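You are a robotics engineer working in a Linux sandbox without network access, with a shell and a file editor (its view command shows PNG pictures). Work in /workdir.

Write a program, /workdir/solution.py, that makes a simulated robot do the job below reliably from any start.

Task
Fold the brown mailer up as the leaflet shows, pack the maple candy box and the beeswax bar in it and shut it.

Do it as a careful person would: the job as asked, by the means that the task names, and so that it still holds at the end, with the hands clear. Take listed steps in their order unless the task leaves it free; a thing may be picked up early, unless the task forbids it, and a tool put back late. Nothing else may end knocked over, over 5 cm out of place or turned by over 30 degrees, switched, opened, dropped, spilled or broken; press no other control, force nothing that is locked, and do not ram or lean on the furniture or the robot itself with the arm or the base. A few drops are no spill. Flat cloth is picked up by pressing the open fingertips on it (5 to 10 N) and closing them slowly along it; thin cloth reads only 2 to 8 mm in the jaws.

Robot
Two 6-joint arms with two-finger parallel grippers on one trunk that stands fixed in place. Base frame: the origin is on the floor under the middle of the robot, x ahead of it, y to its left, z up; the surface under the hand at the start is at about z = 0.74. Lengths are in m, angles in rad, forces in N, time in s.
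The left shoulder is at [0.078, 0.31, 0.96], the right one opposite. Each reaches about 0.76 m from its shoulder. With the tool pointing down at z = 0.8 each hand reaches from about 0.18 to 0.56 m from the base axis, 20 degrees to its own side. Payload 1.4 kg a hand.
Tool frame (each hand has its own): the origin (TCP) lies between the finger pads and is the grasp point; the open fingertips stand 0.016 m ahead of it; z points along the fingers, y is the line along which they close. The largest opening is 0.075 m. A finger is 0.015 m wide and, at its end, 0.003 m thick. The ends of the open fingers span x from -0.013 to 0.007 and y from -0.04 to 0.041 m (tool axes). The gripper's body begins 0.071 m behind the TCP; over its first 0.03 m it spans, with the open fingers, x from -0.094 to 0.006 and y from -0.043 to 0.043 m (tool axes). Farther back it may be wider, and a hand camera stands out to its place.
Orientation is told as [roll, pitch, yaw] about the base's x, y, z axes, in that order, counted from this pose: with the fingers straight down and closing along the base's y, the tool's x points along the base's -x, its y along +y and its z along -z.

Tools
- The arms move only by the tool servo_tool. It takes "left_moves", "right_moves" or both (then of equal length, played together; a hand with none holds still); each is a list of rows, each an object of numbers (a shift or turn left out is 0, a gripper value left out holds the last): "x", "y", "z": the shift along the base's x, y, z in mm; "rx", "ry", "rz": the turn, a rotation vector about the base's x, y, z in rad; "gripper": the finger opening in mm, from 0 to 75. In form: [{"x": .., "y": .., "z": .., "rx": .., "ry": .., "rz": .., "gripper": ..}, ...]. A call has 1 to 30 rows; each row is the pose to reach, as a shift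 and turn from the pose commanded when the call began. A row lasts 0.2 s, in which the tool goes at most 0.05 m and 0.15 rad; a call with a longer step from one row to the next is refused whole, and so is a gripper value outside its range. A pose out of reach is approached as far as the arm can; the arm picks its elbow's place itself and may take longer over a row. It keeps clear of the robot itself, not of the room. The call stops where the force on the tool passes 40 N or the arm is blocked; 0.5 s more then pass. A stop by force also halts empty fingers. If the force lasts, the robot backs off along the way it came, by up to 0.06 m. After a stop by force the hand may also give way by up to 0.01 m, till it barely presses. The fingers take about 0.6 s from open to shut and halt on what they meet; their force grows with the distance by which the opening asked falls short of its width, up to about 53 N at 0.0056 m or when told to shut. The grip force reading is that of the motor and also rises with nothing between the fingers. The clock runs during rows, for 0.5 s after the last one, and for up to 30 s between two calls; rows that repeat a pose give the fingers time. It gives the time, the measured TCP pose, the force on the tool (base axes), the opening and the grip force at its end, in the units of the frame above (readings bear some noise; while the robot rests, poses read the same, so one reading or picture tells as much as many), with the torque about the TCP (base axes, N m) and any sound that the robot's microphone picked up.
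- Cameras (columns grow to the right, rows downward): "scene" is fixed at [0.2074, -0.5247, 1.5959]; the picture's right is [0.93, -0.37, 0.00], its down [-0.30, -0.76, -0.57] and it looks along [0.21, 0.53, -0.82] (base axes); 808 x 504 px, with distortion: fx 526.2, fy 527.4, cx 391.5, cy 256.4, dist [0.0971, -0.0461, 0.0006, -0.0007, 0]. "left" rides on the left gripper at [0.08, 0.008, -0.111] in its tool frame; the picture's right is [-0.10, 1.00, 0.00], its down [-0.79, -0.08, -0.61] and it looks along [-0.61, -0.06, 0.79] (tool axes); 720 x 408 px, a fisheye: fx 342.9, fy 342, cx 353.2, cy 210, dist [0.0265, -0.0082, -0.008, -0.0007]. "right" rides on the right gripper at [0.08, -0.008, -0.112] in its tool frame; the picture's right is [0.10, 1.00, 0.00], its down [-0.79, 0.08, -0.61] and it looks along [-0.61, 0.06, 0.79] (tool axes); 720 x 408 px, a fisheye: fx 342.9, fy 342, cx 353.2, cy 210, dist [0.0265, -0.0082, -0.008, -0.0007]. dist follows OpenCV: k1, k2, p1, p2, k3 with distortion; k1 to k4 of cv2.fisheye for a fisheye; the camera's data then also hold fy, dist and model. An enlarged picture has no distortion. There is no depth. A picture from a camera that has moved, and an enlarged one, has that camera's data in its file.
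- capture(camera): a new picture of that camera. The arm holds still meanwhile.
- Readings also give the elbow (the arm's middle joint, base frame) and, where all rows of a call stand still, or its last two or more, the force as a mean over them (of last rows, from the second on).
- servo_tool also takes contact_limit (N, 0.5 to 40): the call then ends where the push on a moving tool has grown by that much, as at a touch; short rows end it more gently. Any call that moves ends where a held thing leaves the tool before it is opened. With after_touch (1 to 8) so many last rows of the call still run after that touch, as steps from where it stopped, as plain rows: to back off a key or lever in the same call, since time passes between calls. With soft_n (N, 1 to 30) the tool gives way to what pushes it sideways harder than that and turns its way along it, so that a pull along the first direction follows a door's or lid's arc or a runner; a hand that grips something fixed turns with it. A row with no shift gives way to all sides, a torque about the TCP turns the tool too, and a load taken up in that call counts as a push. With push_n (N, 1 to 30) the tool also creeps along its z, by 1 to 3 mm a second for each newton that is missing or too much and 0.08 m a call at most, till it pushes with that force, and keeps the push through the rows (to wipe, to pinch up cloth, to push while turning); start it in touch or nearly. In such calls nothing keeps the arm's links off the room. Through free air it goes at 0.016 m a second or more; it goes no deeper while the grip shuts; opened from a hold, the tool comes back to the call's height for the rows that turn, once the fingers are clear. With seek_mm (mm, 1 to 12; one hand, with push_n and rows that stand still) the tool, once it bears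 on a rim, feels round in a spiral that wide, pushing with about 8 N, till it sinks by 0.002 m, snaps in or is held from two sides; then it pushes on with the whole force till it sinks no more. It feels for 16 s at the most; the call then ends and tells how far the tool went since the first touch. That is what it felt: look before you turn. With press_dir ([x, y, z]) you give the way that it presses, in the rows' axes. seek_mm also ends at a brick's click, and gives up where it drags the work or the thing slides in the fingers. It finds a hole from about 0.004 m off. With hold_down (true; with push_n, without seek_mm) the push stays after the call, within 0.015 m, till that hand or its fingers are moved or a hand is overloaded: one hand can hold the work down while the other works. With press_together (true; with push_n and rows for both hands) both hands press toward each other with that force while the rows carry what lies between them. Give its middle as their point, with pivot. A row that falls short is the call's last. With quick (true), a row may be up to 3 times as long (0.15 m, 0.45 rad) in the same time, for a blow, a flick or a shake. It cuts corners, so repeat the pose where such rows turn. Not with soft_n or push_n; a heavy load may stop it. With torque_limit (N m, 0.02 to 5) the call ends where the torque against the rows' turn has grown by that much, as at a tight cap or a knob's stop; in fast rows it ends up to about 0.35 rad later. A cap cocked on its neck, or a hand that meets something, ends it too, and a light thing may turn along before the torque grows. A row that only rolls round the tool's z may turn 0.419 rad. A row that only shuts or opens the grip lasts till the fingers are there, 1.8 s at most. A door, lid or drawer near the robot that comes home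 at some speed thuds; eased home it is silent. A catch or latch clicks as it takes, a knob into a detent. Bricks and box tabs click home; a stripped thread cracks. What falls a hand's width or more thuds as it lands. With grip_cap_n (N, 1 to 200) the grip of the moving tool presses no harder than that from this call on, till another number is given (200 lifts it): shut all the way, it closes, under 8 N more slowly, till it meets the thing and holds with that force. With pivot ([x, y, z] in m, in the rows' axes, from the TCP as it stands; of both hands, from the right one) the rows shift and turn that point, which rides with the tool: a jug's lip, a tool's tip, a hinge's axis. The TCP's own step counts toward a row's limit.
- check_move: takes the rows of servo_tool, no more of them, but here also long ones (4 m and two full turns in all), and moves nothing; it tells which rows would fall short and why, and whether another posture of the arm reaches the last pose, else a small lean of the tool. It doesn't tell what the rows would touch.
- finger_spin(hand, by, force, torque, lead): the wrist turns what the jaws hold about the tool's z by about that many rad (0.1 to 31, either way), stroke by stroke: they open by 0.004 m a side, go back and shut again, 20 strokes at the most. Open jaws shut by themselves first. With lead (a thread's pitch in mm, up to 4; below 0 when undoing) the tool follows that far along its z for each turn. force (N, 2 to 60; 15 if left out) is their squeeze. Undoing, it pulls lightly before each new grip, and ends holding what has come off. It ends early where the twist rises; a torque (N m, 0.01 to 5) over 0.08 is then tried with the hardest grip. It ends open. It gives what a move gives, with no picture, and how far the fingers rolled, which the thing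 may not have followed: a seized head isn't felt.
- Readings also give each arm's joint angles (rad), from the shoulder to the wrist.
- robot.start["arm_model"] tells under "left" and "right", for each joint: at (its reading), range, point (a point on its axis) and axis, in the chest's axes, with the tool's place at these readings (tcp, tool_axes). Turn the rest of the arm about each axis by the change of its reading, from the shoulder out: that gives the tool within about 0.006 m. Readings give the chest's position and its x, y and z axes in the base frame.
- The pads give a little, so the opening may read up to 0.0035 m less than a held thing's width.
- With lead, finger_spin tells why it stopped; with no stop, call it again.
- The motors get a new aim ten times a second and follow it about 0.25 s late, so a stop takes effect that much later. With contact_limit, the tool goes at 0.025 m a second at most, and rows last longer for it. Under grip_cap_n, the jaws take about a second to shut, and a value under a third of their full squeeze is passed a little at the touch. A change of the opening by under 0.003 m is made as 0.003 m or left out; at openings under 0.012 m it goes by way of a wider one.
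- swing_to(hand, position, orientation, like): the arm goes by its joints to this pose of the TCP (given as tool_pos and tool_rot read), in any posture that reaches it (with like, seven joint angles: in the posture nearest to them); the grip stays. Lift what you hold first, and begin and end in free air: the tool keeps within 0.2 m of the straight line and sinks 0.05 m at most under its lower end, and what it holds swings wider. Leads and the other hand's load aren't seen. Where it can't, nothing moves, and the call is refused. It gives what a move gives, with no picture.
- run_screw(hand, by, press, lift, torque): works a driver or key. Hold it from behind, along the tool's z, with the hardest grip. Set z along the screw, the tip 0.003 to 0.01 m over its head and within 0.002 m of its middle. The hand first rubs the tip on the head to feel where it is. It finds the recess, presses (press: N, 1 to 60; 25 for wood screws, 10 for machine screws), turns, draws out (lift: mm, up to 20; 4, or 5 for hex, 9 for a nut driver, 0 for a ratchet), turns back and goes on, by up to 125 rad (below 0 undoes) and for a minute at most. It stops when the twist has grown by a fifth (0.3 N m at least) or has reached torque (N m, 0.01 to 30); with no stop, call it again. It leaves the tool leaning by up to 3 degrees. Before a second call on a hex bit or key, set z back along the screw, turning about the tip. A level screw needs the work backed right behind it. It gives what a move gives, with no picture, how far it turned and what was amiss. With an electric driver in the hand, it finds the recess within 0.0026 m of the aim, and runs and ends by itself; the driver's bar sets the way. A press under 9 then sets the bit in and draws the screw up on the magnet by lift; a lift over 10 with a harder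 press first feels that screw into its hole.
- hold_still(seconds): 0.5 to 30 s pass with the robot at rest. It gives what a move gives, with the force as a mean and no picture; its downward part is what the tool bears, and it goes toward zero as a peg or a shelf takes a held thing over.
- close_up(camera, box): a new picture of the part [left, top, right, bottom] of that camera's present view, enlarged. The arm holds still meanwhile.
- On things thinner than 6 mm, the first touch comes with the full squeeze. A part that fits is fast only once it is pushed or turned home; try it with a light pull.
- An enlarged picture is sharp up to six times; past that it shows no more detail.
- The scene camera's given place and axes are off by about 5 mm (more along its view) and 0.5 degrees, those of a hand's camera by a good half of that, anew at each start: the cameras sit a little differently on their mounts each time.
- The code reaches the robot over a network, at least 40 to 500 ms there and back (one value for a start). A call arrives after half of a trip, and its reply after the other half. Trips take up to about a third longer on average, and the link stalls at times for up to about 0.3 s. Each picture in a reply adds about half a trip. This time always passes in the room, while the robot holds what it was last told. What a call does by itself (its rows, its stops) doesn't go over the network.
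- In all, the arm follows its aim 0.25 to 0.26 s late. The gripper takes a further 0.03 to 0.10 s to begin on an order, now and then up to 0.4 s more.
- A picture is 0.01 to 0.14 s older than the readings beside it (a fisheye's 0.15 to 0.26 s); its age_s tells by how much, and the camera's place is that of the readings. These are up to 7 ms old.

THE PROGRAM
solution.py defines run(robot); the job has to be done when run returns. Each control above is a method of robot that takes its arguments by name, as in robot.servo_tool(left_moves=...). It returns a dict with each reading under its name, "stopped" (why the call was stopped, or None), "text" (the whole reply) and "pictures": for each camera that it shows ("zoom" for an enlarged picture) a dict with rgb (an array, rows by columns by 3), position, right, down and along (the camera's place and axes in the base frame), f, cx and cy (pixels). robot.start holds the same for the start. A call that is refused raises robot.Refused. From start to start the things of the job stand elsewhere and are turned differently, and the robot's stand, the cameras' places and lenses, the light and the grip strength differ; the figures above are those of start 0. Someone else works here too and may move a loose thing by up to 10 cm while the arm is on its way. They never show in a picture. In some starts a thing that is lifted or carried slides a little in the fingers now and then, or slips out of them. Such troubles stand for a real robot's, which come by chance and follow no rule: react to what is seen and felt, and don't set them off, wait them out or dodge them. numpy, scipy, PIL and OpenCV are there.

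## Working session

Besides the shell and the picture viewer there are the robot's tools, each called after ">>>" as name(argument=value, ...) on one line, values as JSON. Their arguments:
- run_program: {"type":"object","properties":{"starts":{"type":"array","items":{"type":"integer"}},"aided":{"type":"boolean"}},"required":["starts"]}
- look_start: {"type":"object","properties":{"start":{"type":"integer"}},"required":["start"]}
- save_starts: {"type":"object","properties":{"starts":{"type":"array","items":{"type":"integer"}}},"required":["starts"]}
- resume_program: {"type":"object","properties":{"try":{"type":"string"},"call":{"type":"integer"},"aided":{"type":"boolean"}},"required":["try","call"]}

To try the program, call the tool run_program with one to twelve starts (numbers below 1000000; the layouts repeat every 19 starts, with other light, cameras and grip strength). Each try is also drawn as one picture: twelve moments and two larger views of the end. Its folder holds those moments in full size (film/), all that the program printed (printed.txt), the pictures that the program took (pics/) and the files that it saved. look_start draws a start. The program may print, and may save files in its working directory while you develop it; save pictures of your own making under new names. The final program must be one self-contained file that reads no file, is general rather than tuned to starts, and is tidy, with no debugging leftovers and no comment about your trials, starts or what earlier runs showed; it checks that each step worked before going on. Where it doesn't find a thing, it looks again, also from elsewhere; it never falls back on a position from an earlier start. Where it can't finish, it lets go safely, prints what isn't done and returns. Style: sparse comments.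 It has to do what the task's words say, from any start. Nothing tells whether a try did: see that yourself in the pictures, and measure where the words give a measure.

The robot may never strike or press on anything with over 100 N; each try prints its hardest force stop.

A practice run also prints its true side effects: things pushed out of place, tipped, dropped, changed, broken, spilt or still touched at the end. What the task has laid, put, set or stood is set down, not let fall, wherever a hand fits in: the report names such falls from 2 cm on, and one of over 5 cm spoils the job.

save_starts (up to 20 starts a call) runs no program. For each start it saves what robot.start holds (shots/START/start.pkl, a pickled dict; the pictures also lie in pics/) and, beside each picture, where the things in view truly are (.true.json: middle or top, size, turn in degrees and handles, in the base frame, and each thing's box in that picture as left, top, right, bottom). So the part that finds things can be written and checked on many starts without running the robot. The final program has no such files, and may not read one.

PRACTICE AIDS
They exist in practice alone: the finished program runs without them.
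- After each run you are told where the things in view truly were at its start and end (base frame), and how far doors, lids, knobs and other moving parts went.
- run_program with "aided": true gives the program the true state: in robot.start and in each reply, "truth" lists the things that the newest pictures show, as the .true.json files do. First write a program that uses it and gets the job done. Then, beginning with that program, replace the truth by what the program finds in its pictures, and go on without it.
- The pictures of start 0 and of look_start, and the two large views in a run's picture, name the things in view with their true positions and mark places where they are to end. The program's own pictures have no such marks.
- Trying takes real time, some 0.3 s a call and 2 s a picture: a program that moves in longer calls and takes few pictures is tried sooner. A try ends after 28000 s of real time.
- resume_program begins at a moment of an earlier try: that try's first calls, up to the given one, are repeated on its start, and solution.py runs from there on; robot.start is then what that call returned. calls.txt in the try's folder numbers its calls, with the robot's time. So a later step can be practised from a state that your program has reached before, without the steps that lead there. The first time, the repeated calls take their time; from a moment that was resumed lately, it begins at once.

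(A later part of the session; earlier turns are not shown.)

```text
truly, parts that move: brown mailer right front ear turns from 90 (shut) to 0 (open) degrees: -0 at the start, -21.4 to 152.4 on the way, 89.5 at the end; brown mailer right inner wall turns from 90 (shut) to 0 (open) degrees: 0 at the start, 0 to 106.5 on the way, 86.2 at the end; brown mailer right wall top turns from 90 (shut) to 0 (open) degrees: 0 at the start, -0.3 to 99 on the way, 93.2 at the end; brown mailer right outer wall turns from 90 (shut) to 0 (open) degrees: -0 at the start, -0 to 90.4 on the way, 89.6 at the end; brown mailer front wall turns from 90 (shut) to 0 (open) degrees: 0 at the start, 0 to 144.1 on the way, 89.3 at the end; brown mailer right back ear turns from 90 (shut) to 0 (open) degrees: 0 at the start, -29.2 to 151.7 on the way, 89.5 at the end; brown mailer back wall turns from 90 (shut) to 0 (open) degrees: -0 at the start, -0 to 106.5 on the way, 91.1 at the end; brown mailer right lid wing turns from 90 (shut) to 0 (open) degrees: 0 at the start, -24.9 to 156.5 on the way, 92.5 at the end

start 121: the program ran to its end; ended at 944 s after 385 calls; force stops 0; side effects: none; picture: runs/121_start121/film.png
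truly, at the start (base frame, m): brown mailer middle [0.423, 0.083, 0.741], turned -106.0 degrees; maple candy box middle [0.553, 0.333, 0.749], turned -62.0 degrees; brown mailer inside top [0.427, 0.082, 0.743], turned -106.0 degrees; beeswax bar middle [0.546, -0.216, 0.748], turned 145.0 degrees; end wall middle [0.465, -0.73, 0.798], turned -90.0 degrees; comb frame middle [0.465, -0.77, 0.792], turned -90.0 degrees; entrance wall middle [0.465, -0.81, 0.798], turned -90.0 degrees; comb frame middle [0.465, -0.85, 0.792], turned -90.0 degrees; brown mailer left front ear middle [0.373, 0.211, 0.741], turned to -0.0 degrees (shut 90.0, open 0.0); hive parts stand middle [0.515, -0.83, 0.755], turned -90.0 degrees; brown mailer left inner wall middle [0.476, 0.264, 0.741], turned to 0.0 degrees (shut 90.0, open 0.0); brown mailer right inner wall middle [0.371, -0.099, 0.741], turned to 0.0 degrees (shut 90.0, open 0.0); notched hive wall middle [0.575, -0.83, 0.798], turned -90.0 degrees; queen excluder middle [0.465, -0.89, 0.792], turned -90.0 degrees; brown mailer left wall top middle [0.467, 0.232, 0.741], turned to 0.0 degrees (shut 90.0, open 0.0)
truly, at the end (base frame, m): brown mailer right wall top middle [0.388, -0.083, 0.804], turned to 93.6 degrees (shut 90.0, open 0.0); brown mailer left wall top middle [0.388, 0.088, 0.804], turned to 93.5 degrees (shut 90.0, open 0.0); brown mailer right outer wall middle [0.388, -0.086, 0.773], turned to 89.6 degrees (shut 90.0, open 0.0); brown mailer left outer wall middle [0.388, 0.091, 0.773], turned to 89.6 degrees (shut 90.0, open 0.0); brown mailer right lid wing middle [0.39, -0.074, 0.779], turned to 90.9 degrees (shut 90.0, open 0.0); brown mailer right inner wall middle [0.388, -0.079, 0.773], turned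 to 85.7 degrees (shut 90.0, open 0.0); brown mailer left lid wing middle [0.39, 0.078, 0.779], turned to 92.4 degrees (shut 90.0, open 0.0); brown mailer left inner wall middle [0.388, 0.084, 0.773], turned to 85.8 degrees (shut 90.0, open 0.0); brown mailer lid middle [0.389, 0.002, 0.802], turned to 91.4 degrees (shut 90.0, open 0.0); brown mailer back wall middle [0.442, 0.002, 0.773], turned to 91.1 degrees (shut 90.0, open 0.0); brown mailer front wall middle [0.334, 0.002, 0.773], turned to 89.3 degrees (shut 90.0, open 0.0); leaflet middle [0.839, 0.122, 0.873], turned -84.0 degrees
truly, parts that move: brown mailer left front ear turns from 90 (shut) to 0 (open) degrees: -0 at the start, -20 to 155.2 on the way, 89.5 at the end; brown mailer left inner wall turns from 90 (shut) to 0 (open) degrees: 0 at the start, 0 to 110.7 on the way, 85.8 at the end; brown mailer right inner wall turns from 90 (shut) to 0 (open) degrees: 0 at the start, 0 to 108.1 on the way, 85.7 at the end; brown mailer left wall top turns from 90 (shut) to 0 (open) degrees: 0 at the start, -0.3 to 94.9 on the way, 93.5 at the end; brown mailer left outer wall turns from 90 (shut) to 0 (open) degrees: -0 at the start, -1.6 to 90.4 on the way, 89.6 at the end; brown mailer front wall turns from 90 (shut) to 0 (open) degrees: 0 at the start, 0 to 143.6 on the way, 89.3 at the end; brown mailer left back ear turns from 90 (shut) to 0 (open) degrees: 0 at the start, -26.6 to 152.3 on the way, 89.5 at the end; brown mailer right wall top turns from 90 (shut) to 0 (open) degrees: 0 at the start, -0.1 to 98.8 on the way, 93.6 at the end

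start 122: the program ran to its end; ended at 1001 s after 393 calls; force stops 0; side effects: none; picture: runs/121_start122/film.png
truly, at the start (base frame, m): brown mailer middle [0.282, -0.075, 0.741], turned -76.0 degrees; maple candy box middle [0.562, 0.224, 0.749], turned 131.0 degrees; brown mailer inside top [0.286, -0.075, 0.743], turned -76.0 degrees; beeswax bar middle [0.49, -0.401, 0.748], turned -177.0 degrees; brown mailer right inner wall middle [0.327, -0.259, 0.741], turned to 0.0 degrees (shut 90.0, open 0.0); brown mailer right wall top middle [0.319, -0.226, 0.741], turned to 0.0 degrees (shut 90.0, open 0.0); brown mailer right front ear middle [0.226, -0.201, 0.741], turned to -0.0 degrees (shut 90.0, open 0.0); brown mailer right outer wall middle [0.31, -0.192, 0.741], turned to -0.0 degrees (shut 90.0, open 0.0); end wall middle [0.315, -0.88, 0.798], turned -90.0 degrees; brown mailer left inner wall middle [0.237, 0.108, 0.741], turned to 0.0 degrees (shut 90.0, open 0.0); brown mailer right back ear middle [0.39, -0.161, 0.741], turned to 0.0 degrees (shut 90.0, open 0.0)
truly, at the end (base frame, m): brown mailer left wall top middle [0.385, 0.078, 0.804], turned to 93.6 degrees (shut 90.0, open 0.0); brown mailer right wall top middle [0.379, -0.092, 0.804], turned to 93.6 degrees (shut 90.0, open 0.0); brown mailer left outer wall middle [0.385, 0.081, 0.773], turned to 89.6 degrees (shut 90.0, open 0.0); brown mailer right outer wall middle [0.379, -0.095, 0.773], turned to 89.6 degrees (shut 90.0, open 0.0); brown mailer left lid wing middle [0.386, 0.069, 0.779], turned to 92.4 degrees (shut 90.0, open 0.0); brown mailer left inner wall middle [0.385, 0.074, 0.773], turned to 85.7 degrees (shut 90.0, open 0.0);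 brown mailer right inner wall middle [0.38, -0.088, 0.773], turned to 85.7 degrees (shut 90.0, open 0.0); brown mailer lid middle [0.383, -0.007, 0.802], turned to 91.3 degrees (shut 90.0, open 0.0); brown mailer front wall middle [0.328, -0.005, 0.773], turned to 89.3 degrees (shut 90.0, open 0.0); leaflet middle [0.687, -0.101, 0.873], turned -93.0 degrees
truly, parts that move: brown mailer right inner wall turns from 90 (shut) to 0 (open) degrees: 0 at the start, 0 to 108.7 on the way, 85.7 at the end; brown mailer right wall top turns from 90 (shut) to 0 (open) degrees: 0 at the start, -0.3 to 99.2 on the way, 93.6 at the end; brown mailer right front ear turns from 90 (shut) to 0 (open) degrees: -0 at the start, -23.6 to 151.7 on the way, 89.5 at the end; brown mailer right outer wall turns from 90 (shut) to 0 (open) degrees: -0 at the start, -0 to 90.4 on the way, 89.6 at the end; brown mailer left inner wall turns from 90 (shut) to 0 (open) degrees: 0 at the start, 0 to 111.4 on the way, 85.7 at the end; brown mailer right back ear turns from 90 (shut) to 0 (open) degrees: 0 at the start, -22.5 to 154.2 on the way, 89.5 at the end; brown mailer right lid wing turns from 90 (shut) to 0 (open) degrees: 0 at the start, -25 to 155.6 on the way, 92.2 at the end; brown mailer front wall turns from 90 (shut) to 0 (open) degrees: 0 at the start, 0 to 144.9 on the way, 89.3 at the end

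start 123: the program ran to its end; ended at 1132 s after 426 calls; force stops 0; side effects: none; picture: runs/121_start123/film.png
truly, at the start (base frame, m): brown mailer middle [0.265, 0.017, 0.741], turned -89.0 degrees; maple candy box middle [0.424, 0.327, 0.749], turned 166.0 degrees; brown mailer inside top [0.269, 0.017, 0.743], turned -89.0 degrees; beeswax bar middle [0.322, -0.367, 0.748], turned -105.0 degrees; brown mailer left back ear middle [0.347, 0.127, 0.741], turned to 0.0 degrees (shut 90.0, open 0.0); brown mailer left outer wall middle [0.263, 0.137, 0.741], turned to -0.0 degrees (shut 90.0, open 0.0); brown mailer left wall top middle [0.262, 0.172, 0.741], turned to 0.0 degrees (shut 90.0, open 0.0); brown mailer left inner wall middle [0.261, 0.206, 0.741], turned to 0.0 degrees (shut 90.0, open 0.0); brown mailer back wall middle [0.351, 0.019, 0.741], turned to -0.0 degrees (shut 90.0, open 0.0); brown mailer left lid wing middle [0.433, 0.121, 0.741], turned to 0.0 degrees (shut 90.0, open 0.0); brown mailer left front ear middle [0.179, 0.124, 0.741], turned to -0.0 degrees (shut 90.0, open 0.0); brown mailer lid middle [0.435, 0.02, 0.741], turned to -0.0 degrees (shut 90.0, open 0.0); brown mailer front wall middle [0.18, 0.015, 0.741], turned to 0.0 degrees (shut 90.0, open 0.0); brown mailer right wall top middle [0.269, -0.138, 0.741], turned to 0.0 degrees (shut 90.0, open 0.0); brown mailer right inner wall middle [0.27, -0.172, 0.741], turned to 0.0 degrees (shut 90.0, open 0.0); brown mailer right outer wall middle [0.268, -0.103, 0.741], turned to -0.0 degrees (shut 90.0, open 0.0)
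truly, at the end (base frame, m): brown mailer left wall top middle [0.372, 0.076, 0.804], turned to 93.6 degrees (shut 90.0, open 0.0); brown mailer right wall top middle [0.372, -0.095, 0.804], turned to 93.6 degrees (shut 90.0, open 0.0); brown mailer left outer wall middle [0.372, 0.079, 0.773], turned to 89.6 degrees (shut 90.0, open 0.0); brown mailer right outer wall middle [0.372, -0.098, 0.773], turned to 89.6 degrees (shut 90.0, open 0.0); brown mailer left lid wing middle [0.373, 0.067, 0.779], turned to 92.4 degrees (shut 90.0, open 0.0); brown mailer left inner wall middle [0.372, 0.072, 0.773], turned to 85.7 degrees (shut 90.0, open 0.0); brown mailer right lid wing middle [0.373, -0.086, 0.779], turned to 92.3 degrees (shut 90.0, open 0.0); brown mailer right inner wall middle [0.372, -0.091, 0.773], turned to 85.7 degrees (shut 90.0, open 0.0); brown mailer lid middle [0.373, -0.01, 0.802], turned to 91.3 degrees (shut 90.0, open 0.0); brown mailer front wall middle [0.318, -0.01, 0.773], turned to 89.2 degrees (shut 90.0, open 0.0); leaflet middle [0.68, 0.012, 0.873], turned -88.0 degrees
truly, parts that move: brown mailer left back ear turns from 90 (shut) to 0 (open) degrees: 0 at the start, -29 to 153.7 on the way, 89.5 at the end; brown mailer left outer wall turns from 90 (shut) to 0 (open) degrees: -0 at the start, -1.2 to 90.5 on the way, 89.6 at the end; brown mailer left wall top turns from 90 (shut) to 0 (open) degrees: 0 at the start, -0.2 to 94.9 on the way, 93.6 at the end; brown mailer left inner wall turns from 90 (shut) to 0 (open) degrees: 0 at the start, 0 to 109.6 on the way, 85.7 at the end; brown mailer back wall turns from 90 (shut) to 0 (open) degrees: -0 at the start, -0 to 110.9 on the way, 91.2 at the end; brown mailer left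 lid wing turns from 90 (shut) to 0 (open) degrees: 0 at the start, -13.1 to 155.9 on the way, 92.4 at the end; brown mailer left front ear turns from 90 (shut) to 0 (open) degrees: -0 at the start, -16.7 to 158.1 on the way, 89.5 at the end; brown mailer lid turns from 90 (shut) to 0 (open) degrees: -0 at the start, -60.3 to 91.4 on the way, 91.3 at the end
```

```bash
cd /workdir; wc -c runs/121_*/printed.txt; cat runs/121_start123/printed.txt | head; python3 dev/seq.py 121 | cut -c1-330; cat dev/seq.py
```

```text
0 runs/121_start112/printed.txt
0 runs/121_start113/printed.txt
0 runs/121_start114/printed.txt
0 runs/121_start115/printed.txt
0 runs/121_start116/printed.txt
0 runs/121_start117/printed.txt
0 runs/121_start118/printed.txt
0 runs/121_start119/printed.txt
0 runs/121_start120/printed.txt
0 runs/121_start121/printed.txt
0 runs/121_start122/printed.txt
0 runs/121_start123/printed.txt
0 total
121_start112 1c8c9 | 7 | 10h2 | 2 | 2 | 9 | 6h3 | 5 | 4h3h2 | 4h3h2 | 6h2 | 1WW15 | 1WW15 | 3c9 | 3c9 | 3h1 | 4h3 | 4h3 | 5h3 | 13h3 | 
121_start113 1c8c10 | 2 | 7 | 11h2 | 2 | 2 | 9 | 6h3 | 5 | 4h3h2 | 4h3h2 | 6h2 | 1WW15 | 1WW15 | 3c9 | 3c9 | 3h1 | 4h3 | 4h3 | 5h3 | 13h3 | 
121_start114 1c8c9 | 7 | 11h2 | 2 | 9 | 6h3 | 5 | 4h3h2 | 4h3h2 | 6h2 | 1WW15 | 1WW15 | 3c9 | 3c9 | 3h1 | 4h3 | 4h3 | 5h3 | 13h3 | 
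121_start115 1c8c9 | 7 | 10h2 | 2 | 2 | 9 | 6h3 | 5 | 4h3h2 | 4h3h2 | 6h2 | 1WW15 | 1WW15 | 3c9 | 3c9 | 3h1 | 4h3 | 4h3 | 5h3 | 13h3 | 
121_start116 1c8c10 | 2 | 7 | 12h2 | 2 | 2 | 9 | 6h3 | 5 | 4h3h2 | 4h3h2 | 6h2 | 1WW15 | 1WW15 | 3c9 | 3c9 | 3h1 | 4h3 | 4h3 | 5h3 | 13h3 | 
121_start117 1c8c10 | 2 | 7 | 11h2 | 2 | 2 | 9 | 6h3 | 5 | 4h3h2 | 4h3h2 | 6h2 | 1WW15 | 1WW15 | 3c9 | 3c9 | 3h1 | 4h3 | 4h3 | 5h3 | 13h3 | 
121_start118 1c8c10 | 2 | 7 | 10h2 | 2 | 2 | 9 | 6h3 | 5 | 4h3h2 | 4h3h2 | 6h2 | 1WW15 | 1WW15 | 3c9 | 3c9 | 3h1 | 4h3 | 4h3 | 5h3 | 13h3 | 
121_start119 1c8c9 | 2 | 7 | 11h2 | 2 | 2 | 9 | 6h3 | 5 | 4h3h2 | 4h3h2 | 6h2 | 1WW15 | 1WW15 | 3c9 | 3c9 | 3h1 | 4h3 | 4h3 | 5h3 | 13h3 | 
121_start120 1c8c9 | 2 | 7 | 11h2 | 2 | 2 | 9 | 6h3 | 5 | 4h3h2 | 4h3h2 | 6h2 | 1WW15 | 1WW15 | 3c9 | 3c9 | 3h1 | 4h3 | 4h3 | 5h3 | 13h3 | 
121_start121 1c8c10 | 2 | 7 | 11h2 | 2 | 2 | 9 | 6h3 | 5 | 4h3h2 | 4h3h2 | 6h2 | 1WW15 | 1WW15 | 3c9 | 3c9 | 3h1 | 4h3 | 4h3 | 5h3 | 13h3 | 
121_start122 1c8c9 | 2 | 7 | 10h2 | 2 | 2 | 2 | 9 | 6h3 | 5 | 4h3h2 | 4h3h2 | 6h2 | 1WW15 | 1WW15 | 3c9 | 3c1c9 | 3h1 | 4h3 | 4h3 | 5h3 | 13h3 | 
121_start123 1c8c7WW | 1c9 | 7 | 11h2 | 2 | 2 | 2 | 9 | 6h3 | 5 | 4h3h2 | 4h3h2 | 6h2 | 1WW15 | 1WW15 | 3c7WW |  | 3c9 | 3c9 | 3h1 | 4h3 | 4h3 | 5h3 | 13h3 | 
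import sys,glob,re
for n in sys.argv[1:]:
  for d in sorted(glob.glob(f'runs/{n}_*')):
    L=[l.split() for l in open(d+'/calls.txt')]
    s=''.join({'servo_tool':'s','capture':'c','swing_to':'W','hold_still':'h'}[l[3]] for l in L)
    s=re.sub(r'^sc(s+cc)+','',s).replace('sccscc',' | ')
    print(d[5:], re.sub('s+',lambda m:str(len(m[0])),s))
```

View /workdir/runs/121_start123/film.png

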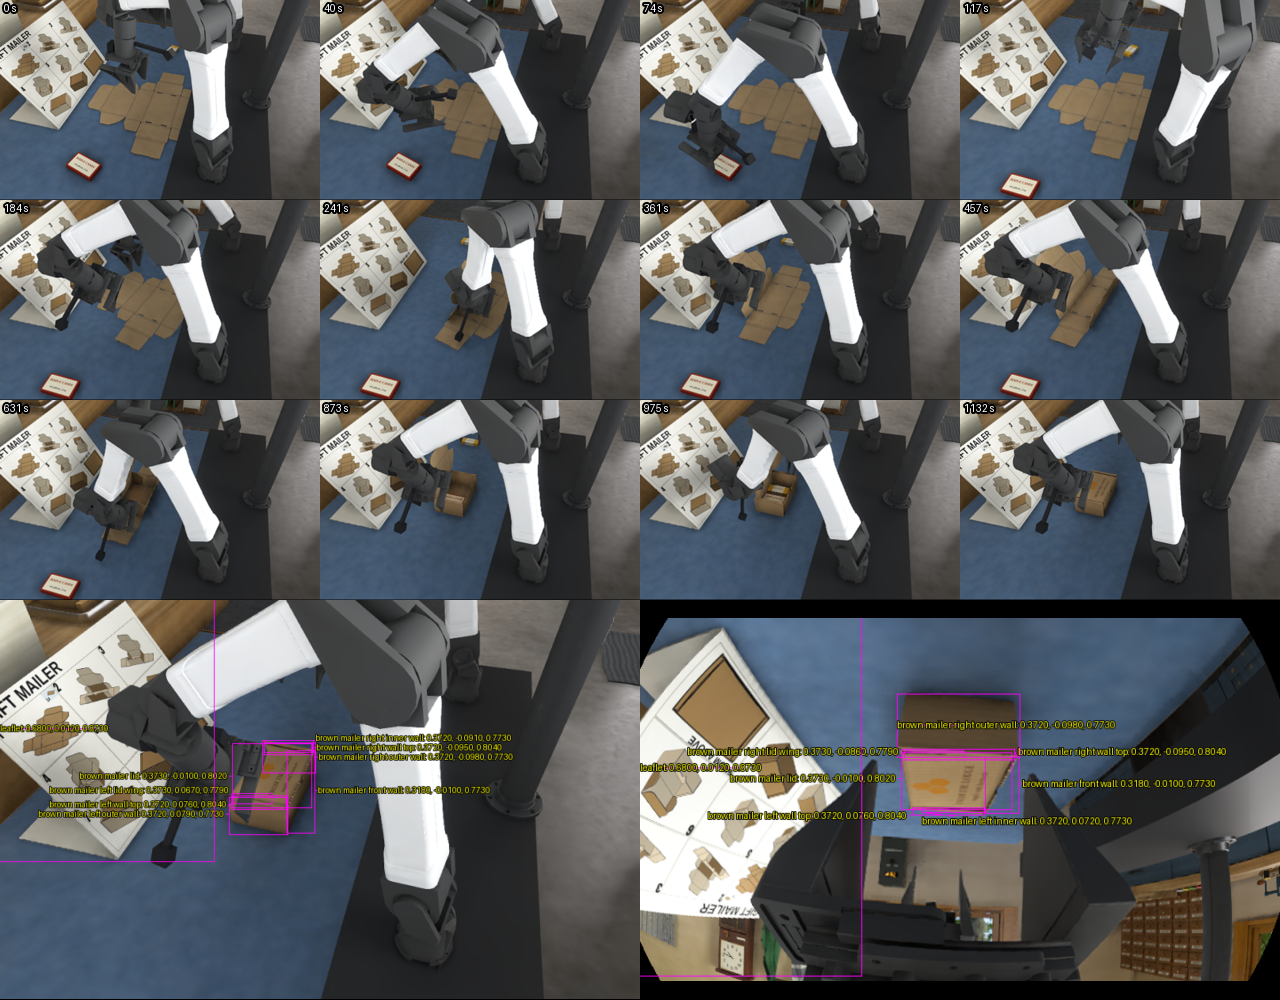

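```bash
cd /workdir && ls runs/121_start112/pics | tail -12; cat > dev/mont.py <<'E'
import sys,glob,cv2,numpy as np
tiles=[]
for d in sorted(glob.glob(f'runs/{sys.argv[1]}_*')):
    f=sorted(glob.glob(d+'/pics/*left.png')+glob.glob(d+'/pics/*left.jpg'))
    a,b=[cv2.resize(cv2.imread(f[i])[40:240,230:490],(260,200)) for i in (-4,-2)]
    t=np.hstack([a,b]); cv2.putText(t,d.split('start')[1],(4,16),0,.6,(0,255,255),2); tiles.append(t)
while len(tiles)%3: tiles.append(tiles[0]*0)
cv2.imwrite('/tmp/mont.png',np.vstack([np.hstack(tiles[i:i+3]) for i in range(0,len(tiles),3)]))
E
python3 dev/mont.py 121
```

```text
404_left.json
404_left.png
405_right.json
405_right.png
425_left.json
425_left.png
426_right.json
426_right.png
428_left.json
428_left.png
429_right.json
429_right.png
```

View /tmp/mont.png

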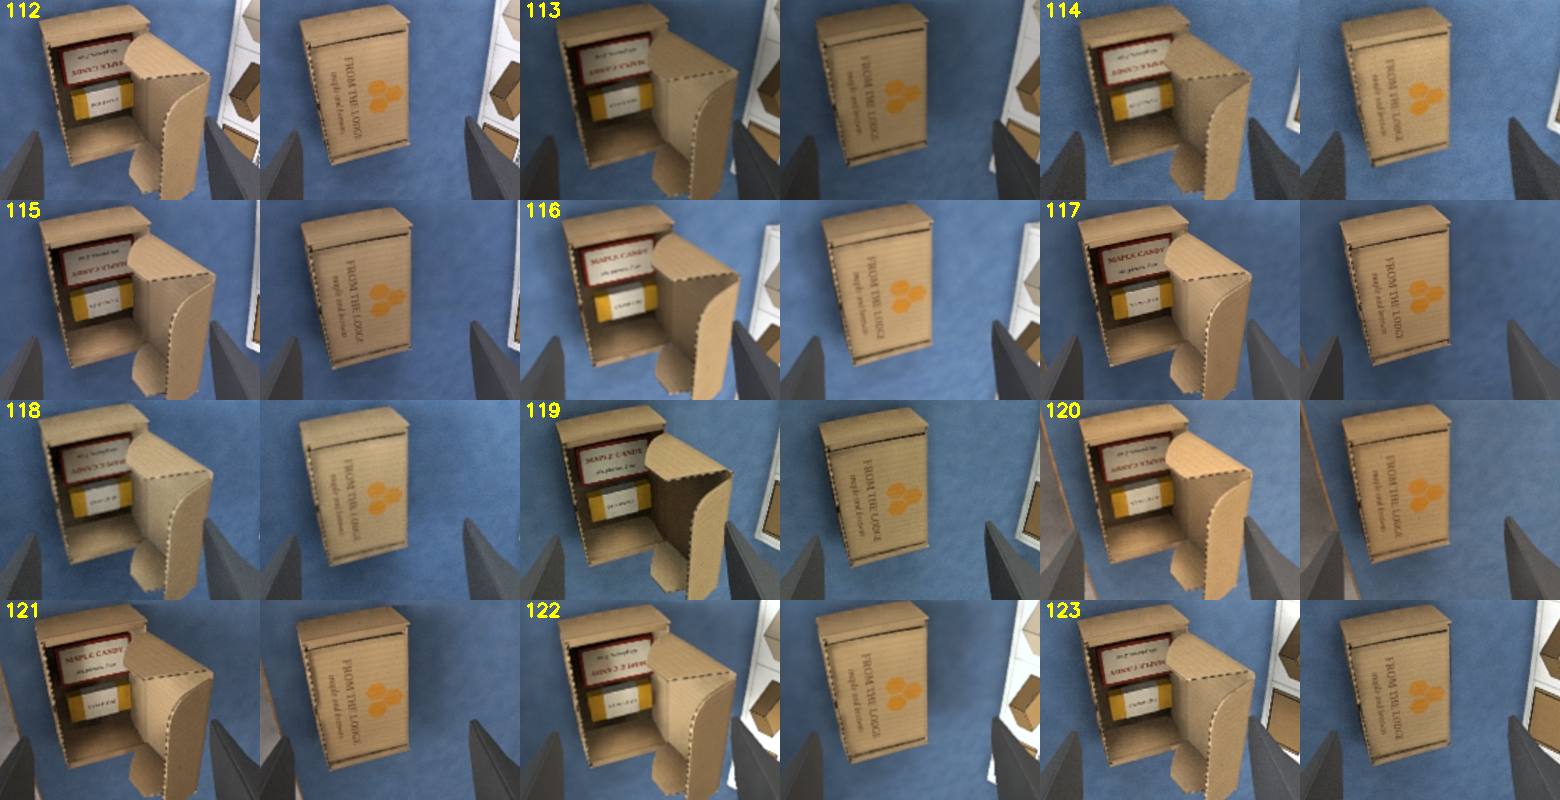

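>>> run_program(starts=[124,125,126,127,128,129,130,131,132,133,134,135])

```text
start 124: the program ran to its end; ended at 1014 s after 385 calls; force stops 0; side effects: none; picture: runs/122_start124/film.png
truly, at the start (base frame, m): brown mailer middle [0.346, 0.096, 0.741], turned -62.0 degrees; maple candy box middle [0.588, 0.351, 0.749], turned -8.0 degrees; brown mailer inside top [0.349, 0.098, 0.743], turned -62.0 degrees; beeswax bar middle [0.533, -0.132, 0.748], turned -61.0 degrees; end wall middle [0.415, -0.68, 0.798], turned -90.0 degrees; comb frame middle [0.415, -0.72, 0.792], turned -90.0 degrees; brown mailer left inner wall middle [0.257, 0.263, 0.741], turned to 0.0 degrees (shut 90.0, open 0.0); entrance wall middle [0.415, -0.76, 0.798], turned -90.0 degrees; brown mailer left wall top middle [0.273, 0.233, 0.741], turned to 0.0 degrees (shut 90.0, open 0.0); brown mailer left back ear middle [0.369, 0.232, 0.741], turned to 0.0 degrees (shut 90.0, open 0.0); brown mailer left lid wing middle [0.448, 0.264, 0.741], turned to 0.0 degrees (shut 90.0, open 0.0); brown mailer left outer wall middle [0.289, 0.202, 0.741], turned to -0.0 degrees (shut 90.0, open 0.0); comb frame middle [0.415, -0.8, 0.792], turned -90.0 degrees; brown mailer right inner wall middle [0.434, -0.071, 0.741], turned to 0.0 degrees (shut 90.0, open 0.0); brown mailer right front ear middle [0.322, -0.039, 0.741], turned to -0.0 degrees (shut 90.0, open 0.0)
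truly, at the end (base frame, m): brown mailer right wall top middle [0.382, -0.092, 0.804], turned to 93.7 degrees (shut 90.0, open 0.0); brown mailer left wall top middle [0.379, 0.079, 0.804], turned to 93.0 degrees (shut 90.0, open 0.0); brown mailer right outer wall middle [0.382, -0.095, 0.773], turned to 89.6 degrees (shut 90.0, open 0.0); brown mailer left outer wall middle [0.379, 0.082, 0.773], turned to 89.6 degrees (shut 90.0, open 0.0); brown mailer right lid wing middle [0.383, -0.083, 0.779], turned to 91.7 degrees (shut 90.0, open 0.0); brown mailer right inner wall middle [0.382, -0.088, 0.773], turned to 85.7 degrees (shut 90.0, open 0.0); brown mailer left inner wall middle [0.379, 0.075, 0.773], turned to 86.3 degrees (shut 90.0, open 0.0); brown mailer lid middle [0.381, -0.006, 0.802], turned to 91.3 degrees (shut 90.0, open 0.0); brown mailer back wall middle [0.434, -0.005, 0.773], turned to 91.1 degrees (shut 90.0, open 0.0); brown mailer front wall middle [0.326, -0.008, 0.773], turned to 89.3 degrees (shut 90.0, open 0.0); leaflet middle [0.776, 0.037, 0.873], turned -101.0 degrees
truly, parts that move: brown mailer left inner wall turns from 90 (shut) to 0 (open) degrees: 0 at the start, 0 to 109.6 on the way, 86.3 at the end; brown mailer left wall top turns from 90 (shut) to 0 (open) degrees: 0 at the start, -0.4 to 94.9 on the way, 93 at the end; brown mailer left back ear turns from 90 (shut) to 0 (open) degrees: 0 at the start, -28.6 to 154.9 on the way, 89.6 at the end; brown mailer left lid wing turns from 90 (shut) to 0 (open) degrees: 0 at the start, 0 to 155.1 on the way, 90.6 at the end; brown mailer left outer wall turns from 90 (shut) to 0 (open) degrees: -0 at the start, -1.1 to 90.5 on the way, 89.6 at the end; brown mailer right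 inner wall turns from 90 (shut) to 0 (open) degrees: 0 at the start, 0 to 106.5 on the way, 85.7 at the end; brown mailer right front ear turns from 90 (shut) to 0 (open) degrees: -0 at the start, -22.1 to 154.9 on the way, 89.5 at the end; brown mailer left front ear turns from 90 (shut) to 0 (open) degrees: -0 at the start, -22.1 to 158.4 on the way, 89.8 at the end

start 125: the program ran to its end; ended at 983 s after 379 calls; force stops 0; side effects: none; picture: runs/122_start125/film.png
truly, at the start (base frame, m): brown mailer middle [0.279, 0.023, 0.741], turned -101.0 degrees; maple candy box middle [0.473, 0.249, 0.749], turned -58.0 degrees; brown mailer inside top [0.283, 0.022, 0.743], turned -101.0 degrees; beeswax bar middle [0.47, -0.228, 0.748], turned 70.0 degrees; end wall middle [0.315, -0.78, 0.798], turned -90.0 degrees; brown mailer left inner wall middle [0.317, 0.208, 0.741], turned to 0.0 degrees (shut 90.0, open 0.0); brown mailer right inner wall middle [0.242, -0.163, 0.741], turned to 0.0 degrees (shut 90.0, open 0.0); brown mailer left wall top middle [0.31, 0.175, 0.741], turned to 0.0 degrees (shut 90.0, open 0.0); brown mailer right wall top middle [0.249, -0.129, 0.741], turned to 0.0 degrees (shut 90.0, open 0.0); comb frame middle [0.315, -0.82, 0.792], turned -90.0 degrees; brown mailer right outer wall middle [0.256, -0.095, 0.741], turned to -0.0 degrees (shut 90.0, open 0.0); brown mailer right back ear middle [0.34, -0.1, 0.741], turned to 0.0 degrees (shut 90.0, open 0.0); brown mailer left outer wall middle [0.303, 0.14, 0.741], turned to -0.0 degrees (shut 90.0, open 0.0); brown mailer left front ear middle [0.218, 0.146, 0.741], turned to -0.0 degrees (shut 90.0, open 0.0)
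truly, at the end (base frame, m): brown mailer middle [0.394, -0.002, 0.741], turned -91.0 degrees; brown mailer right wall top middle [0.393, -0.087, 0.804], turned to 93.8 degrees (shut 90.0, open 0.0); brown mailer left wall top middle [0.395, 0.084, 0.804], turned to 93.0 degrees (shut 90.0, open 0.0); brown mailer right outer wall middle [0.393, -0.09, 0.773], turned to 89.6 degrees (shut 90.0, open 0.0); brown mailer left outer wall middle [0.395, 0.087, 0.773], turned to 89.6 degrees (shut 90.0, open 0.0); brown mailer right lid wing middle [0.394, -0.079, 0.779], turned to 89.4 degrees (shut 90.0, open 0.0); brown mailer right inner wall middle [0.393, -0.083, 0.773], turned to 85.6 degrees (shut 90.0, open 0.0); brown mailer left lid wing middle [0.396, 0.074, 0.779], turned to 92.6 degrees (shut 90.0, open 0.0); brown mailer left inner wall middle [0.395, 0.08, 0.773], turned to 86.4 degrees (shut 90.0, open 0.0); brown mailer lid middle [0.394, -0.002, 0.802], turned to 91.3 degrees (shut 90.0, open 0.0); brown mailer back wall middle [0.447, -0.002, 0.773], turned to 91.1 degrees (shut 90.0, open 0.0); brown mailer tuck flap middle [0.343, -0.001, 0.772], turned to 88.3 degrees (shut 90.0, open 0.0); brown mailer front wall middle [0.339, -0.001, 0.773], turned to 89.3 degrees (shut 90.0, open 0.0); leaflet middle [0.683, 0.053, 0.873], turned -89.0 degrees
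truly, parts that move: brown mailer left inner wall turns from 90 (shut) to 0 (open) degrees: 0 at the start, 0 to 109.4 on the way, 86.4 at the end; brown mailer right inner wall turns from 90 (shut) to 0 (open) degrees: 0 at the start, 0 to 109 on the way, 85.6 at the end; brown mailer left wall top turns from 90 (shut) to 0 (open) degrees: 0 at the start, -0.5 to 96.5 on the way, 93 at the end; brown mailer right wall top turns from 90 (shut) to 0 (open) degrees: 0 at the start, -0.2 to 98.7 on the way, 93.8 at the end; brown mailer right outer wall turns from 90 (shut) to 0 (open) degrees: -0 at the start, -0 to 90.4 on the way, 89.6 at the end; brown mailer right back ear turns from 90 (shut) to 0 (open) degrees: 0 at the start, -31.4 to 150 on the way, 89.5 at the end; brown mailer left outer wall turns from 90 (shut) to 0 (open) degrees: -0 at the start, -1.6 to 90.5 on the way, 89.6 at the end; brown mailer left front ear turns from 90 (shut) to 0 (open) degrees: -0 at the start, -22.7 to 157.6 on the way, 89.6 at the end

start 126: the program ran to its end; ended at 1141 s after 384 calls; force stops 0; side effects: none; picture: runs/122_start126/film.png
truly, at the start (base frame, m): brown mailer middle [0.307, -0.023, 0.741], turned -106.0 degrees; maple candy box middle [0.472, 0.144, 0.749], turned 35.0 degrees; brown mailer inside top [0.311, -0.024, 0.743], turned -106.0 degrees; beeswax bar middle [0.451, -0.308, 0.748], turned 50.0 degrees; brown mailer right back ear middle [0.358, -0.151, 0.741], turned to 0.0 degrees (shut 90.0, open 0.0); brown mailer right wall top middle [0.264, -0.172, 0.741], turned to 0.0 degrees (shut 90.0, open 0.0); brown mailer right inner wall middle [0.255, -0.205, 0.741], turned to 0.0 degrees (shut 90.0, open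 0.0); brown mailer right outer wall middle [0.274, -0.139, 0.741], turned to -0.0 degrees (shut 90.0, open 0.0); brown mailer right lid wing middle [0.443, -0.167, 0.741], turned to 0.0 degrees (shut 90.0, open 0.0); brown mailer back wall middle [0.39, -0.047, 0.741], turned to -0.0 degrees (shut 90.0, open 0.0); brown mailer right front ear middle [0.196, -0.104, 0.741], turned to -0.0 degrees (shut 90.0, open 0.0); brown mailer lid middle [0.47, -0.07, 0.741], turned to -0.0 degrees (shut 90.0, open 0.0); brown mailer front wall middle [0.226, 0.0, 0.741], turned to 0.0 degrees (shut 90.0, open 0.0); brown mailer tuck flap middle [0.547, -0.093, 0.741], turned to -0.0 degrees (shut 90.0, open 0.0); brown mailer left back ear middle [0.419, 0.058, 0.741], turned to 0.0 degrees (shut 90.0, open 0.0); brown mailer left lid wing middle [0.498, 0.026, 0.741], turned to 0.0 degrees (shut 90.0, open 0.0)
truly, at the end (base frame, m): brown mailer middle [0.384, -0.004, 0.741], turned -90.0 degrees; brown mailer left wall top middle [0.384, 0.081, 0.804], turned to 93.7 degrees (shut 90.0, open 0.0); brown mailer right wall top middle [0.385, -0.09, 0.804], turned to 92.9 degrees (shut 90.0, open 0.0); brown mailer left outer wall middle [0.384, 0.084, 0.773], turned to 89.6 degrees (shut 90.0, open 0.0); brown mailer right outer wall middle [0.385, -0.093, 0.773], turned to 89.6 degrees (shut 90.0, open 0.0); brown mailer left lid wing middle [0.385, 0.072, 0.779], turned to 91.7 degrees (shut 90.0, open 0.0); brown mailer left inner wall middle [0.384, 0.077, 0.773], turned to 85.6 degrees (shut 90.0, open 0.0); brown mailer right inner wall middle [0.385, -0.086, 0.773], turned to 86.5 degrees (shut 90.0, open 0.0); brown mailer right lid wing middle [0.386, -0.08, 0.779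], turned to 93.0 degrees (shut 90.0, open 0.0); brown mailer lid middle [0.385, -0.004, 0.802], turned to 91.3 degrees (shut 90.0, open 0.0); brown mailer back wall middle [0.438, -0.004, 0.773], turned to 91.1 degrees (shut 90.0, open 0.0); brown mailer tuck flap middle [0.333, -0.005, 0.772], turned to 88.3 degrees (shut 90.0, open 0.0); brown mailer front wall middle [0.33, -0.005, 0.773], turned to 89.3 degrees (shut 90.0, open 0.0); leaflet middle [0.689, -0.068, 0.873], turned -97.0 degrees
truly, parts that move: brown mailer right back ear turns from 90 (shut) to 0 (open) degrees: 0 at the start, -28.2 to 150.5 on the way, 89.5 at the end; brown mailer right wall top turns from 90 (shut) to 0 (open) degrees: 0 at the start, -0.2 to 98 on the way, 92.9 at the end; brown mailer right inner wall turns from 90 (shut) to 0 (open) degrees: 0 at the start, 0 to 109.2 on the way, 86.5 at the end; brown mailer right outer wall turns from 90 (shut) to 0 (open) degrees: -0 at the start, -0 to 90.4 on the way, 89.6 at the end; brown mailer right lid wing turns from 90 (shut) to 0 (open) degrees: 0 at the start, -25.2 to 156.6 on the way, 93 at the end; brown mailer back wall turns from 90 (shut) to 0 (open) degrees: -0 at the start, -0 to 110 on the way, 91.1 at the end; brown mailer right front ear turns from 90 (shut) to 0 (open) degrees: -0 at the start, -24.9 to 156.5 on the way, 89.5 at the end; brown mailer lid turns from 90 (shut) to 0 (open) degrees: -0 at the start, -58.3 to 91.4 on the way, 91.3 at the end

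start 127: the program ran to its end; ended at 996 s after 398 calls; force stops 0; side effects: none; picture: runs/122_start127/film.png
truly, at the start (base frame, m): brown mailer middle [0.307, 0.001, 0.741], turned -107.0 degrees; maple candy box middle [0.47, 0.418, 0.749], turned -167.0 degrees; brown mailer inside top [0.311, 0.0, 0.743], turned -107.0 degrees; beeswax bar middle [0.315, -0.326, 0.748], turned 56.0 degrees; brown mailer right back ear middle [0.354, -0.128, 0.741], turned to 0.0 degrees (shut 90.0, open 0.0); brown mailer right outer wall middle [0.271, -0.113, 0.741], turned to -0.0 degrees (shut 90.0, open 0.0); brown mailer right wall top middle [0.26, -0.147, 0.741], turned to 0.0 degrees (shut 90.0, open 0.0); brown mailer back wall middle [0.389, -0.025, 0.741], turned to -0.0 degrees (shut 90.0, open 0.0); brown mailer right inner wall middle [0.25, -0.179, 0.741], turned to 0.0 degrees (shut 90.0, open 0.0); brown mailer right front ear middle [0.194, -0.077, 0.741], turned to -0.0 degrees (shut 90.0, open 0.0); brown mailer right lid wing middle [0.439, -0.145, 0.741], turned to 0.0 degrees (shut 90.0, open 0.0); brown mailer front wall middle [0.226, 0.027, 0.741], turned to 0.0 degrees (shut 90.0, open 0.0); brown mailer lid middle [0.468, -0.05, 0.741], turned to -0.0 degrees (shut 90.0, open 0.0); brown mailer left back ear middle [0.42, 0.08, 0.741], turned to 0.0 degrees (shut 90.0, open 0.0); brown mailer left outer wall middle [0.343, 0.116, 0.741], turned to -0.0 degrees (shut 90.0, open 0.0); brown mailer left lid wing middle [0.499, 0.046, 0.741], turned to 0.0 degrees (shut 90.0, open 0.0)
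truly, at the end (base frame, m): brown mailer right wall top middle [0.379, -0.086, 0.804], turned to 93.7 degrees (shut 90.0, open 0.0); brown mailer left wall top middle [0.387, 0.084, 0.804], turned to 93.4 degrees (shut 90.0, open 0.0); brown mailer right outer wall middle [0.379, -0.09, 0.773], turned to 89.6 degrees (shut 90.0, open 0.0); brown mailer right lid wing middle [0.381, -0.077, 0.779], turned to 91.7 degrees (shut 90.0, open 0.0); brown mailer right inner wall middle [0.379, -0.082, 0.773], turned to 85.6 degrees (shut 90.0, open 0.0); brown mailer left outer wall middle [0.387, 0.087, 0.773], turned to 89.6 degrees (shut 90.0, open 0.0); brown mailer left lid wing middle [0.388, 0.075, 0.779], turned to 92.4 degrees (shut 90.0, open 0.0); brown mailer left inner wall middle [0.387, 0.08, 0.773], turned to 85.9 degrees (shut 90.0, open 0.0); brown mailer lid middle [0.384, -0.001, 0.802], turned to 91.4 degrees (shut 90.0, open 0.0); brown mailer back wall middle [0.437, -0.004, 0.773], turned to 91.1 degrees (shut 90.0, open 0.0); brown mailer front wall middle [0.329, 0.001, 0.773], turned to 89.3 degrees (shut 90.0, open 0.0); leaflet middle [0.691, 0.067, 0.873], turned -90.0 degrees
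truly, parts that move: brown mailer right back ear turns from 90 (shut) to 0 (open) degrees: 0 at the start, -22.8 to 150.5 on the way, 89.5 at the end; brown mailer right outer wall turns from 90 (shut) to 0 (open) degrees: -0 at the start, -0 to 90.4 on the way, 89.6 at the end; brown mailer right wall top turns from 90 (shut) to 0 (open) degrees: 0 at the start, -0.2 to 98.8 on the way, 93.7 at the end; brown mailer back wall turns from 90 (shut) to 0 (open) degrees: -0 at the start, -0 to 111.7 on the way, 91.1 at the end; brown mailer right inner wall turns from 90 (shut) to 0 (open) degrees: 0 at the start, 0 to 108.3 on the way, 85.6 at the end; brown mailer right front ear turns from 90 (shut) to 0 (open) degrees: -0 at the start, -22.2 to 155 on the way, 89.5 at the end; brown mailer right lid wing turns from 90 (shut) to 0 (open) degrees: 0 at the start, -25 to 154.7 on the way, 91.7 at the end; brown mailer front wall turns from 90 (shut) to 0 (open) degrees: 0 at the start, 0 to 144.4 on the way, 89.3 at the end

start 128: the program ran to its end; ended at 933 s after 385 calls; force stops 0; side effects: none; picture: runs/122_start128/film.png
truly, at the start (base frame, m): brown mailer middle [0.37, -0.143, 0.741], turned -102.0 degrees; maple candy box middle [0.425, 0.321, 0.749], turned 12.0 degrees; brown mailer inside top [0.374, -0.144, 0.743], turned -102.0 degrees; beeswax bar middle [0.567, -0.353, 0.748], turned -33.0 degrees; brown mailer right inner wall middle [0.33, -0.328, 0.741], turned to 0.0 degrees (shut 90.0, open 0.0); brown mailer right wall top middle [0.337, -0.294, 0.741], turned to 0.0 degrees (shut 90.0, open 0.0); brown mailer right outer wall middle [0.345, -0.26, 0.741], turned to -0.0 degrees (shut 90.0, open 0.0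); end wall middle [0.415, -0.88, 0.798], turned -90.0 degrees; brown mailer right front ear middle [0.265, -0.231, 0.741], turned to -0.0 degrees (shut 90.0, open 0.0); brown mailer right back ear middle [0.429, -0.267, 0.741], turned to 0.0 degrees (shut 90.0, open 0.0); comb frame middle [0.415, -0.92, 0.792], turned -90.0 degrees; brown mailer right lid wing middle [0.515, -0.277, 0.741], turned to 0.0 degrees (shut 90.0, open 0.0); entrance wall middle [0.415, -0.96, 0.798], turned -90.0 degrees
truly, at the end (base frame, m): brown mailer right wall top middle [0.381, -0.084, 0.804], turned to 93.7 degrees (shut 90.0, open 0.0); brown mailer left wall top middle [0.387, 0.087, 0.804], turned to 93.7 degrees (shut 90.0, open 0.0); brown mailer right outer wall middle [0.381, -0.087, 0.773], turned to 89.6 degrees (shut 90.0, open 0.0); brown mailer left outer wall middle [0.387, 0.09, 0.773], turned to 89.6 degrees (shut 90.0, open 0.0); brown mailer right inner wall middle [0.381, -0.08, 0.773], turned to 85.7 degrees (shut 90.0, open 0.0); brown mailer left lid wing middle [0.388, 0.078, 0.779], turned to 92.0 degrees (shut 90.0, open 0.0); brown mailer left inner wall middle [0.387, 0.083, 0.773], turned to 85.7 degrees (shut 90.0, open 0.0); brown mailer lid middle [0.384, 0.002, 0.802], turned to 91.3 degrees (shut 90.0, open 0.0); brown mailer back wall middle [0.437, 0.0, 0.773], turned to 91.2 degrees (shut 90.0, open 0.0); brown mailer front wall middle [0.33, 0.003, 0.773], turned to 89.2 degrees (shut 90.0, open 0.0); leaflet middle [0.81, -0.08, 0.873], turned -88.0 degrees
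truly, parts that move: brown mailer right inner wall turns from 90 (shut) to 0 (open) degrees: 0 at the start, 0 to 107.1 on the way, 85.7 at the end; brown mailer right wall top turns from 90 (shut) to 0 (open) degrees: 0 at the start, -0.2 to 99 on the way, 93.7 at the end; brown mailer right outer wall turns from 90 (shut) to 0 (open) degrees: -0 at the start, -0 to 90.4 on the way, 89.6 at the end; brown mailer right front ear turns from 90 (shut) to 0 (open) degrees: -0 at the start, -21.6 to 156 on the way, 89.5 at the end; brown mailer right back ear turns from 90 (shut) to 0 (open) degrees: 0 at the start, -27.6 to 153.1 on the way, 89.5 at the end; brown mailer right lid wing turns from 90 (shut) to 0 (open) degrees: 0 at the start, -25.3 to 154.3 on the way, 91.2 at the end; brown mailer front wall turns from 90 (shut) to 0 (open) degrees: 0 at the start, 0 to 144.2 on the way, 89.2 at the end; brown mailer back wall turns from 90 (shut) to 0 (open) degrees: -0 at the start, -0 to 108.4 on the way, 91.2 at the end

start 129: the program ran to its end; ended at 1009 s after 377 calls; force stops 0; side effects: none; picture: runs/122_start129/film.png
truly, at the start (base frame, m): brown mailer middle [0.373, 0.007, 0.741], turned -64.0 degrees; maple candy box middle [0.398, 0.278, 0.749], turned -48.0 degrees; brown mailer inside top [0.376, 0.009, 0.743], turned -64.0 degrees; beeswax bar middle [0.582, -0.221, 0.748], turned -141.0 degrees; brown mailer left front ear middle [0.25, 0.068, 0.741], turned to -0.0 degrees (shut 90.0, open 0.0); brown mailer left outer wall middle [0.32, 0.115, 0.741], turned to -0.0 degrees (shut 90.0, open 0.0); brown mailer left wall top middle [0.305, 0.146, 0.741], turned to 0.0 degrees (shut 90.0, open 0.0); brown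 mailer left inner wall middle [0.29, 0.177, 0.741], turned to 0.0 degrees (shut 90.0, open 0.0); brown mailer front wall middle [0.296, -0.03, 0.741], turned to 0.0 degrees (shut 90.0, open 0.0); brown mailer left back ear middle [0.401, 0.142, 0.741], turned to 0.0 degrees (shut 90.0, open 0.0); brown mailer back wall middle [0.45, 0.044, 0.741], turned to -0.0 degrees (shut 90.0, open 0.0); brown mailer left lid wing middle [0.482, 0.171, 0.741], turned to 0.0 degrees (shut 90.0, open 0.0); brown mailer right front ear middle [0.345, -0.127, 0.741], turned to -0.0 degrees (shut 90.0, open 0.0); end wall middle [0.415, -0.83, 0.798], turned -90.0 degrees; brown mailer right outer wall middle [0.425, -0.101, 0.741], turned to -0.0 degrees (shut 90.0, open 0.0); brown mailer lid middle [0.525, 0.081, 0.741], turned to -0.0 degrees (shut 90.0, open 0.0)
truly, at the end (base frame, m): brown mailer middle [0.393, -0.001, 0.741], turned -90.0 degrees; brown mailer right wall top middle [0.392, -0.086, 0.804], turned to 93.7 degrees (shut 90.0, open 0.0); brown mailer left wall top middle [0.393, 0.085, 0.804], turned to 93.7 degrees (shut 90.0, open 0.0); brown mailer left outer wall middle [0.393, 0.088, 0.773], turned to 89.6 degrees (shut 90.0, open 0.0); brown mailer right outer wall middle [0.392, -0.089, 0.773], turned to 89.6 degrees (shut 90.0, open 0.0); brown mailer right lid wing middle [0.393, -0.077, 0.779], turned to 91.0 degrees (shut 90.0, open 0.0); brown mailer left inner wall middle [0.393, 0.081, 0.773], turned to 85.7 degrees (shut 90.0, open 0.0); brown mailer right inner wall middle [0.392, -0.082, 0.773], turned to 85.6 degrees (shut 90.0, open 0.0); brown mailer lid middle [0.393, -0.001, 0.802], turned to 91.3 degrees (shut 90.0, open 0.0); brown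 mailer front wall middle [0.338, 0.0, 0.773], turned to 89.3 degrees (shut 90.0, open 0.0); leaflet middle [0.793, 0.008, 0.873], turned -94.0 degrees
truly, parts that move: brown mailer left front ear turns from 90 (shut) to 0 (open) degrees: -0 at the start, -8.7 to 160.6 on the way, 89.5 at the end; brown mailer left outer wall turns from 90 (shut) to 0 (open) degrees: -0 at the start, -1.4 to 90.6 on the way, 89.6 at the end; brown mailer left wall top turns from 90 (shut) to 0 (open) degrees: 0 at the start, -0.3 to 94.9 on the way, 93.7 at the end; brown mailer left inner wall turns from 90 (shut) to 0 (open) degrees: 0 at the start, 0 to 110.8 on the way, 85.7 at the end; brown mailer front wall turns from 90 (shut) to 0 (open) degrees: 0 at the start, 0 to 139.1 on the way, 89.3 at the end; brown mailer left back ear turns from 90 (shut) to 0 (open) degrees: 0 at the start, -27.9 to 155.8 on the way, 89.5 at the end; brown mailer back wall turns from 90 (shut) to 0 (open) degrees: -0 at the start, -0 to 111.1 on the way, 91.1 at the end; brown mailer left lid wing turns from 90 (shut) to 0 (open) degrees: 0 at the start, 0 to 156 on the way, 92.4 at the end

start 130: the program ran to its end; ended at 917 s after 377 calls; force stops 0; side effects: none; picture: runs/122_start130/film.png
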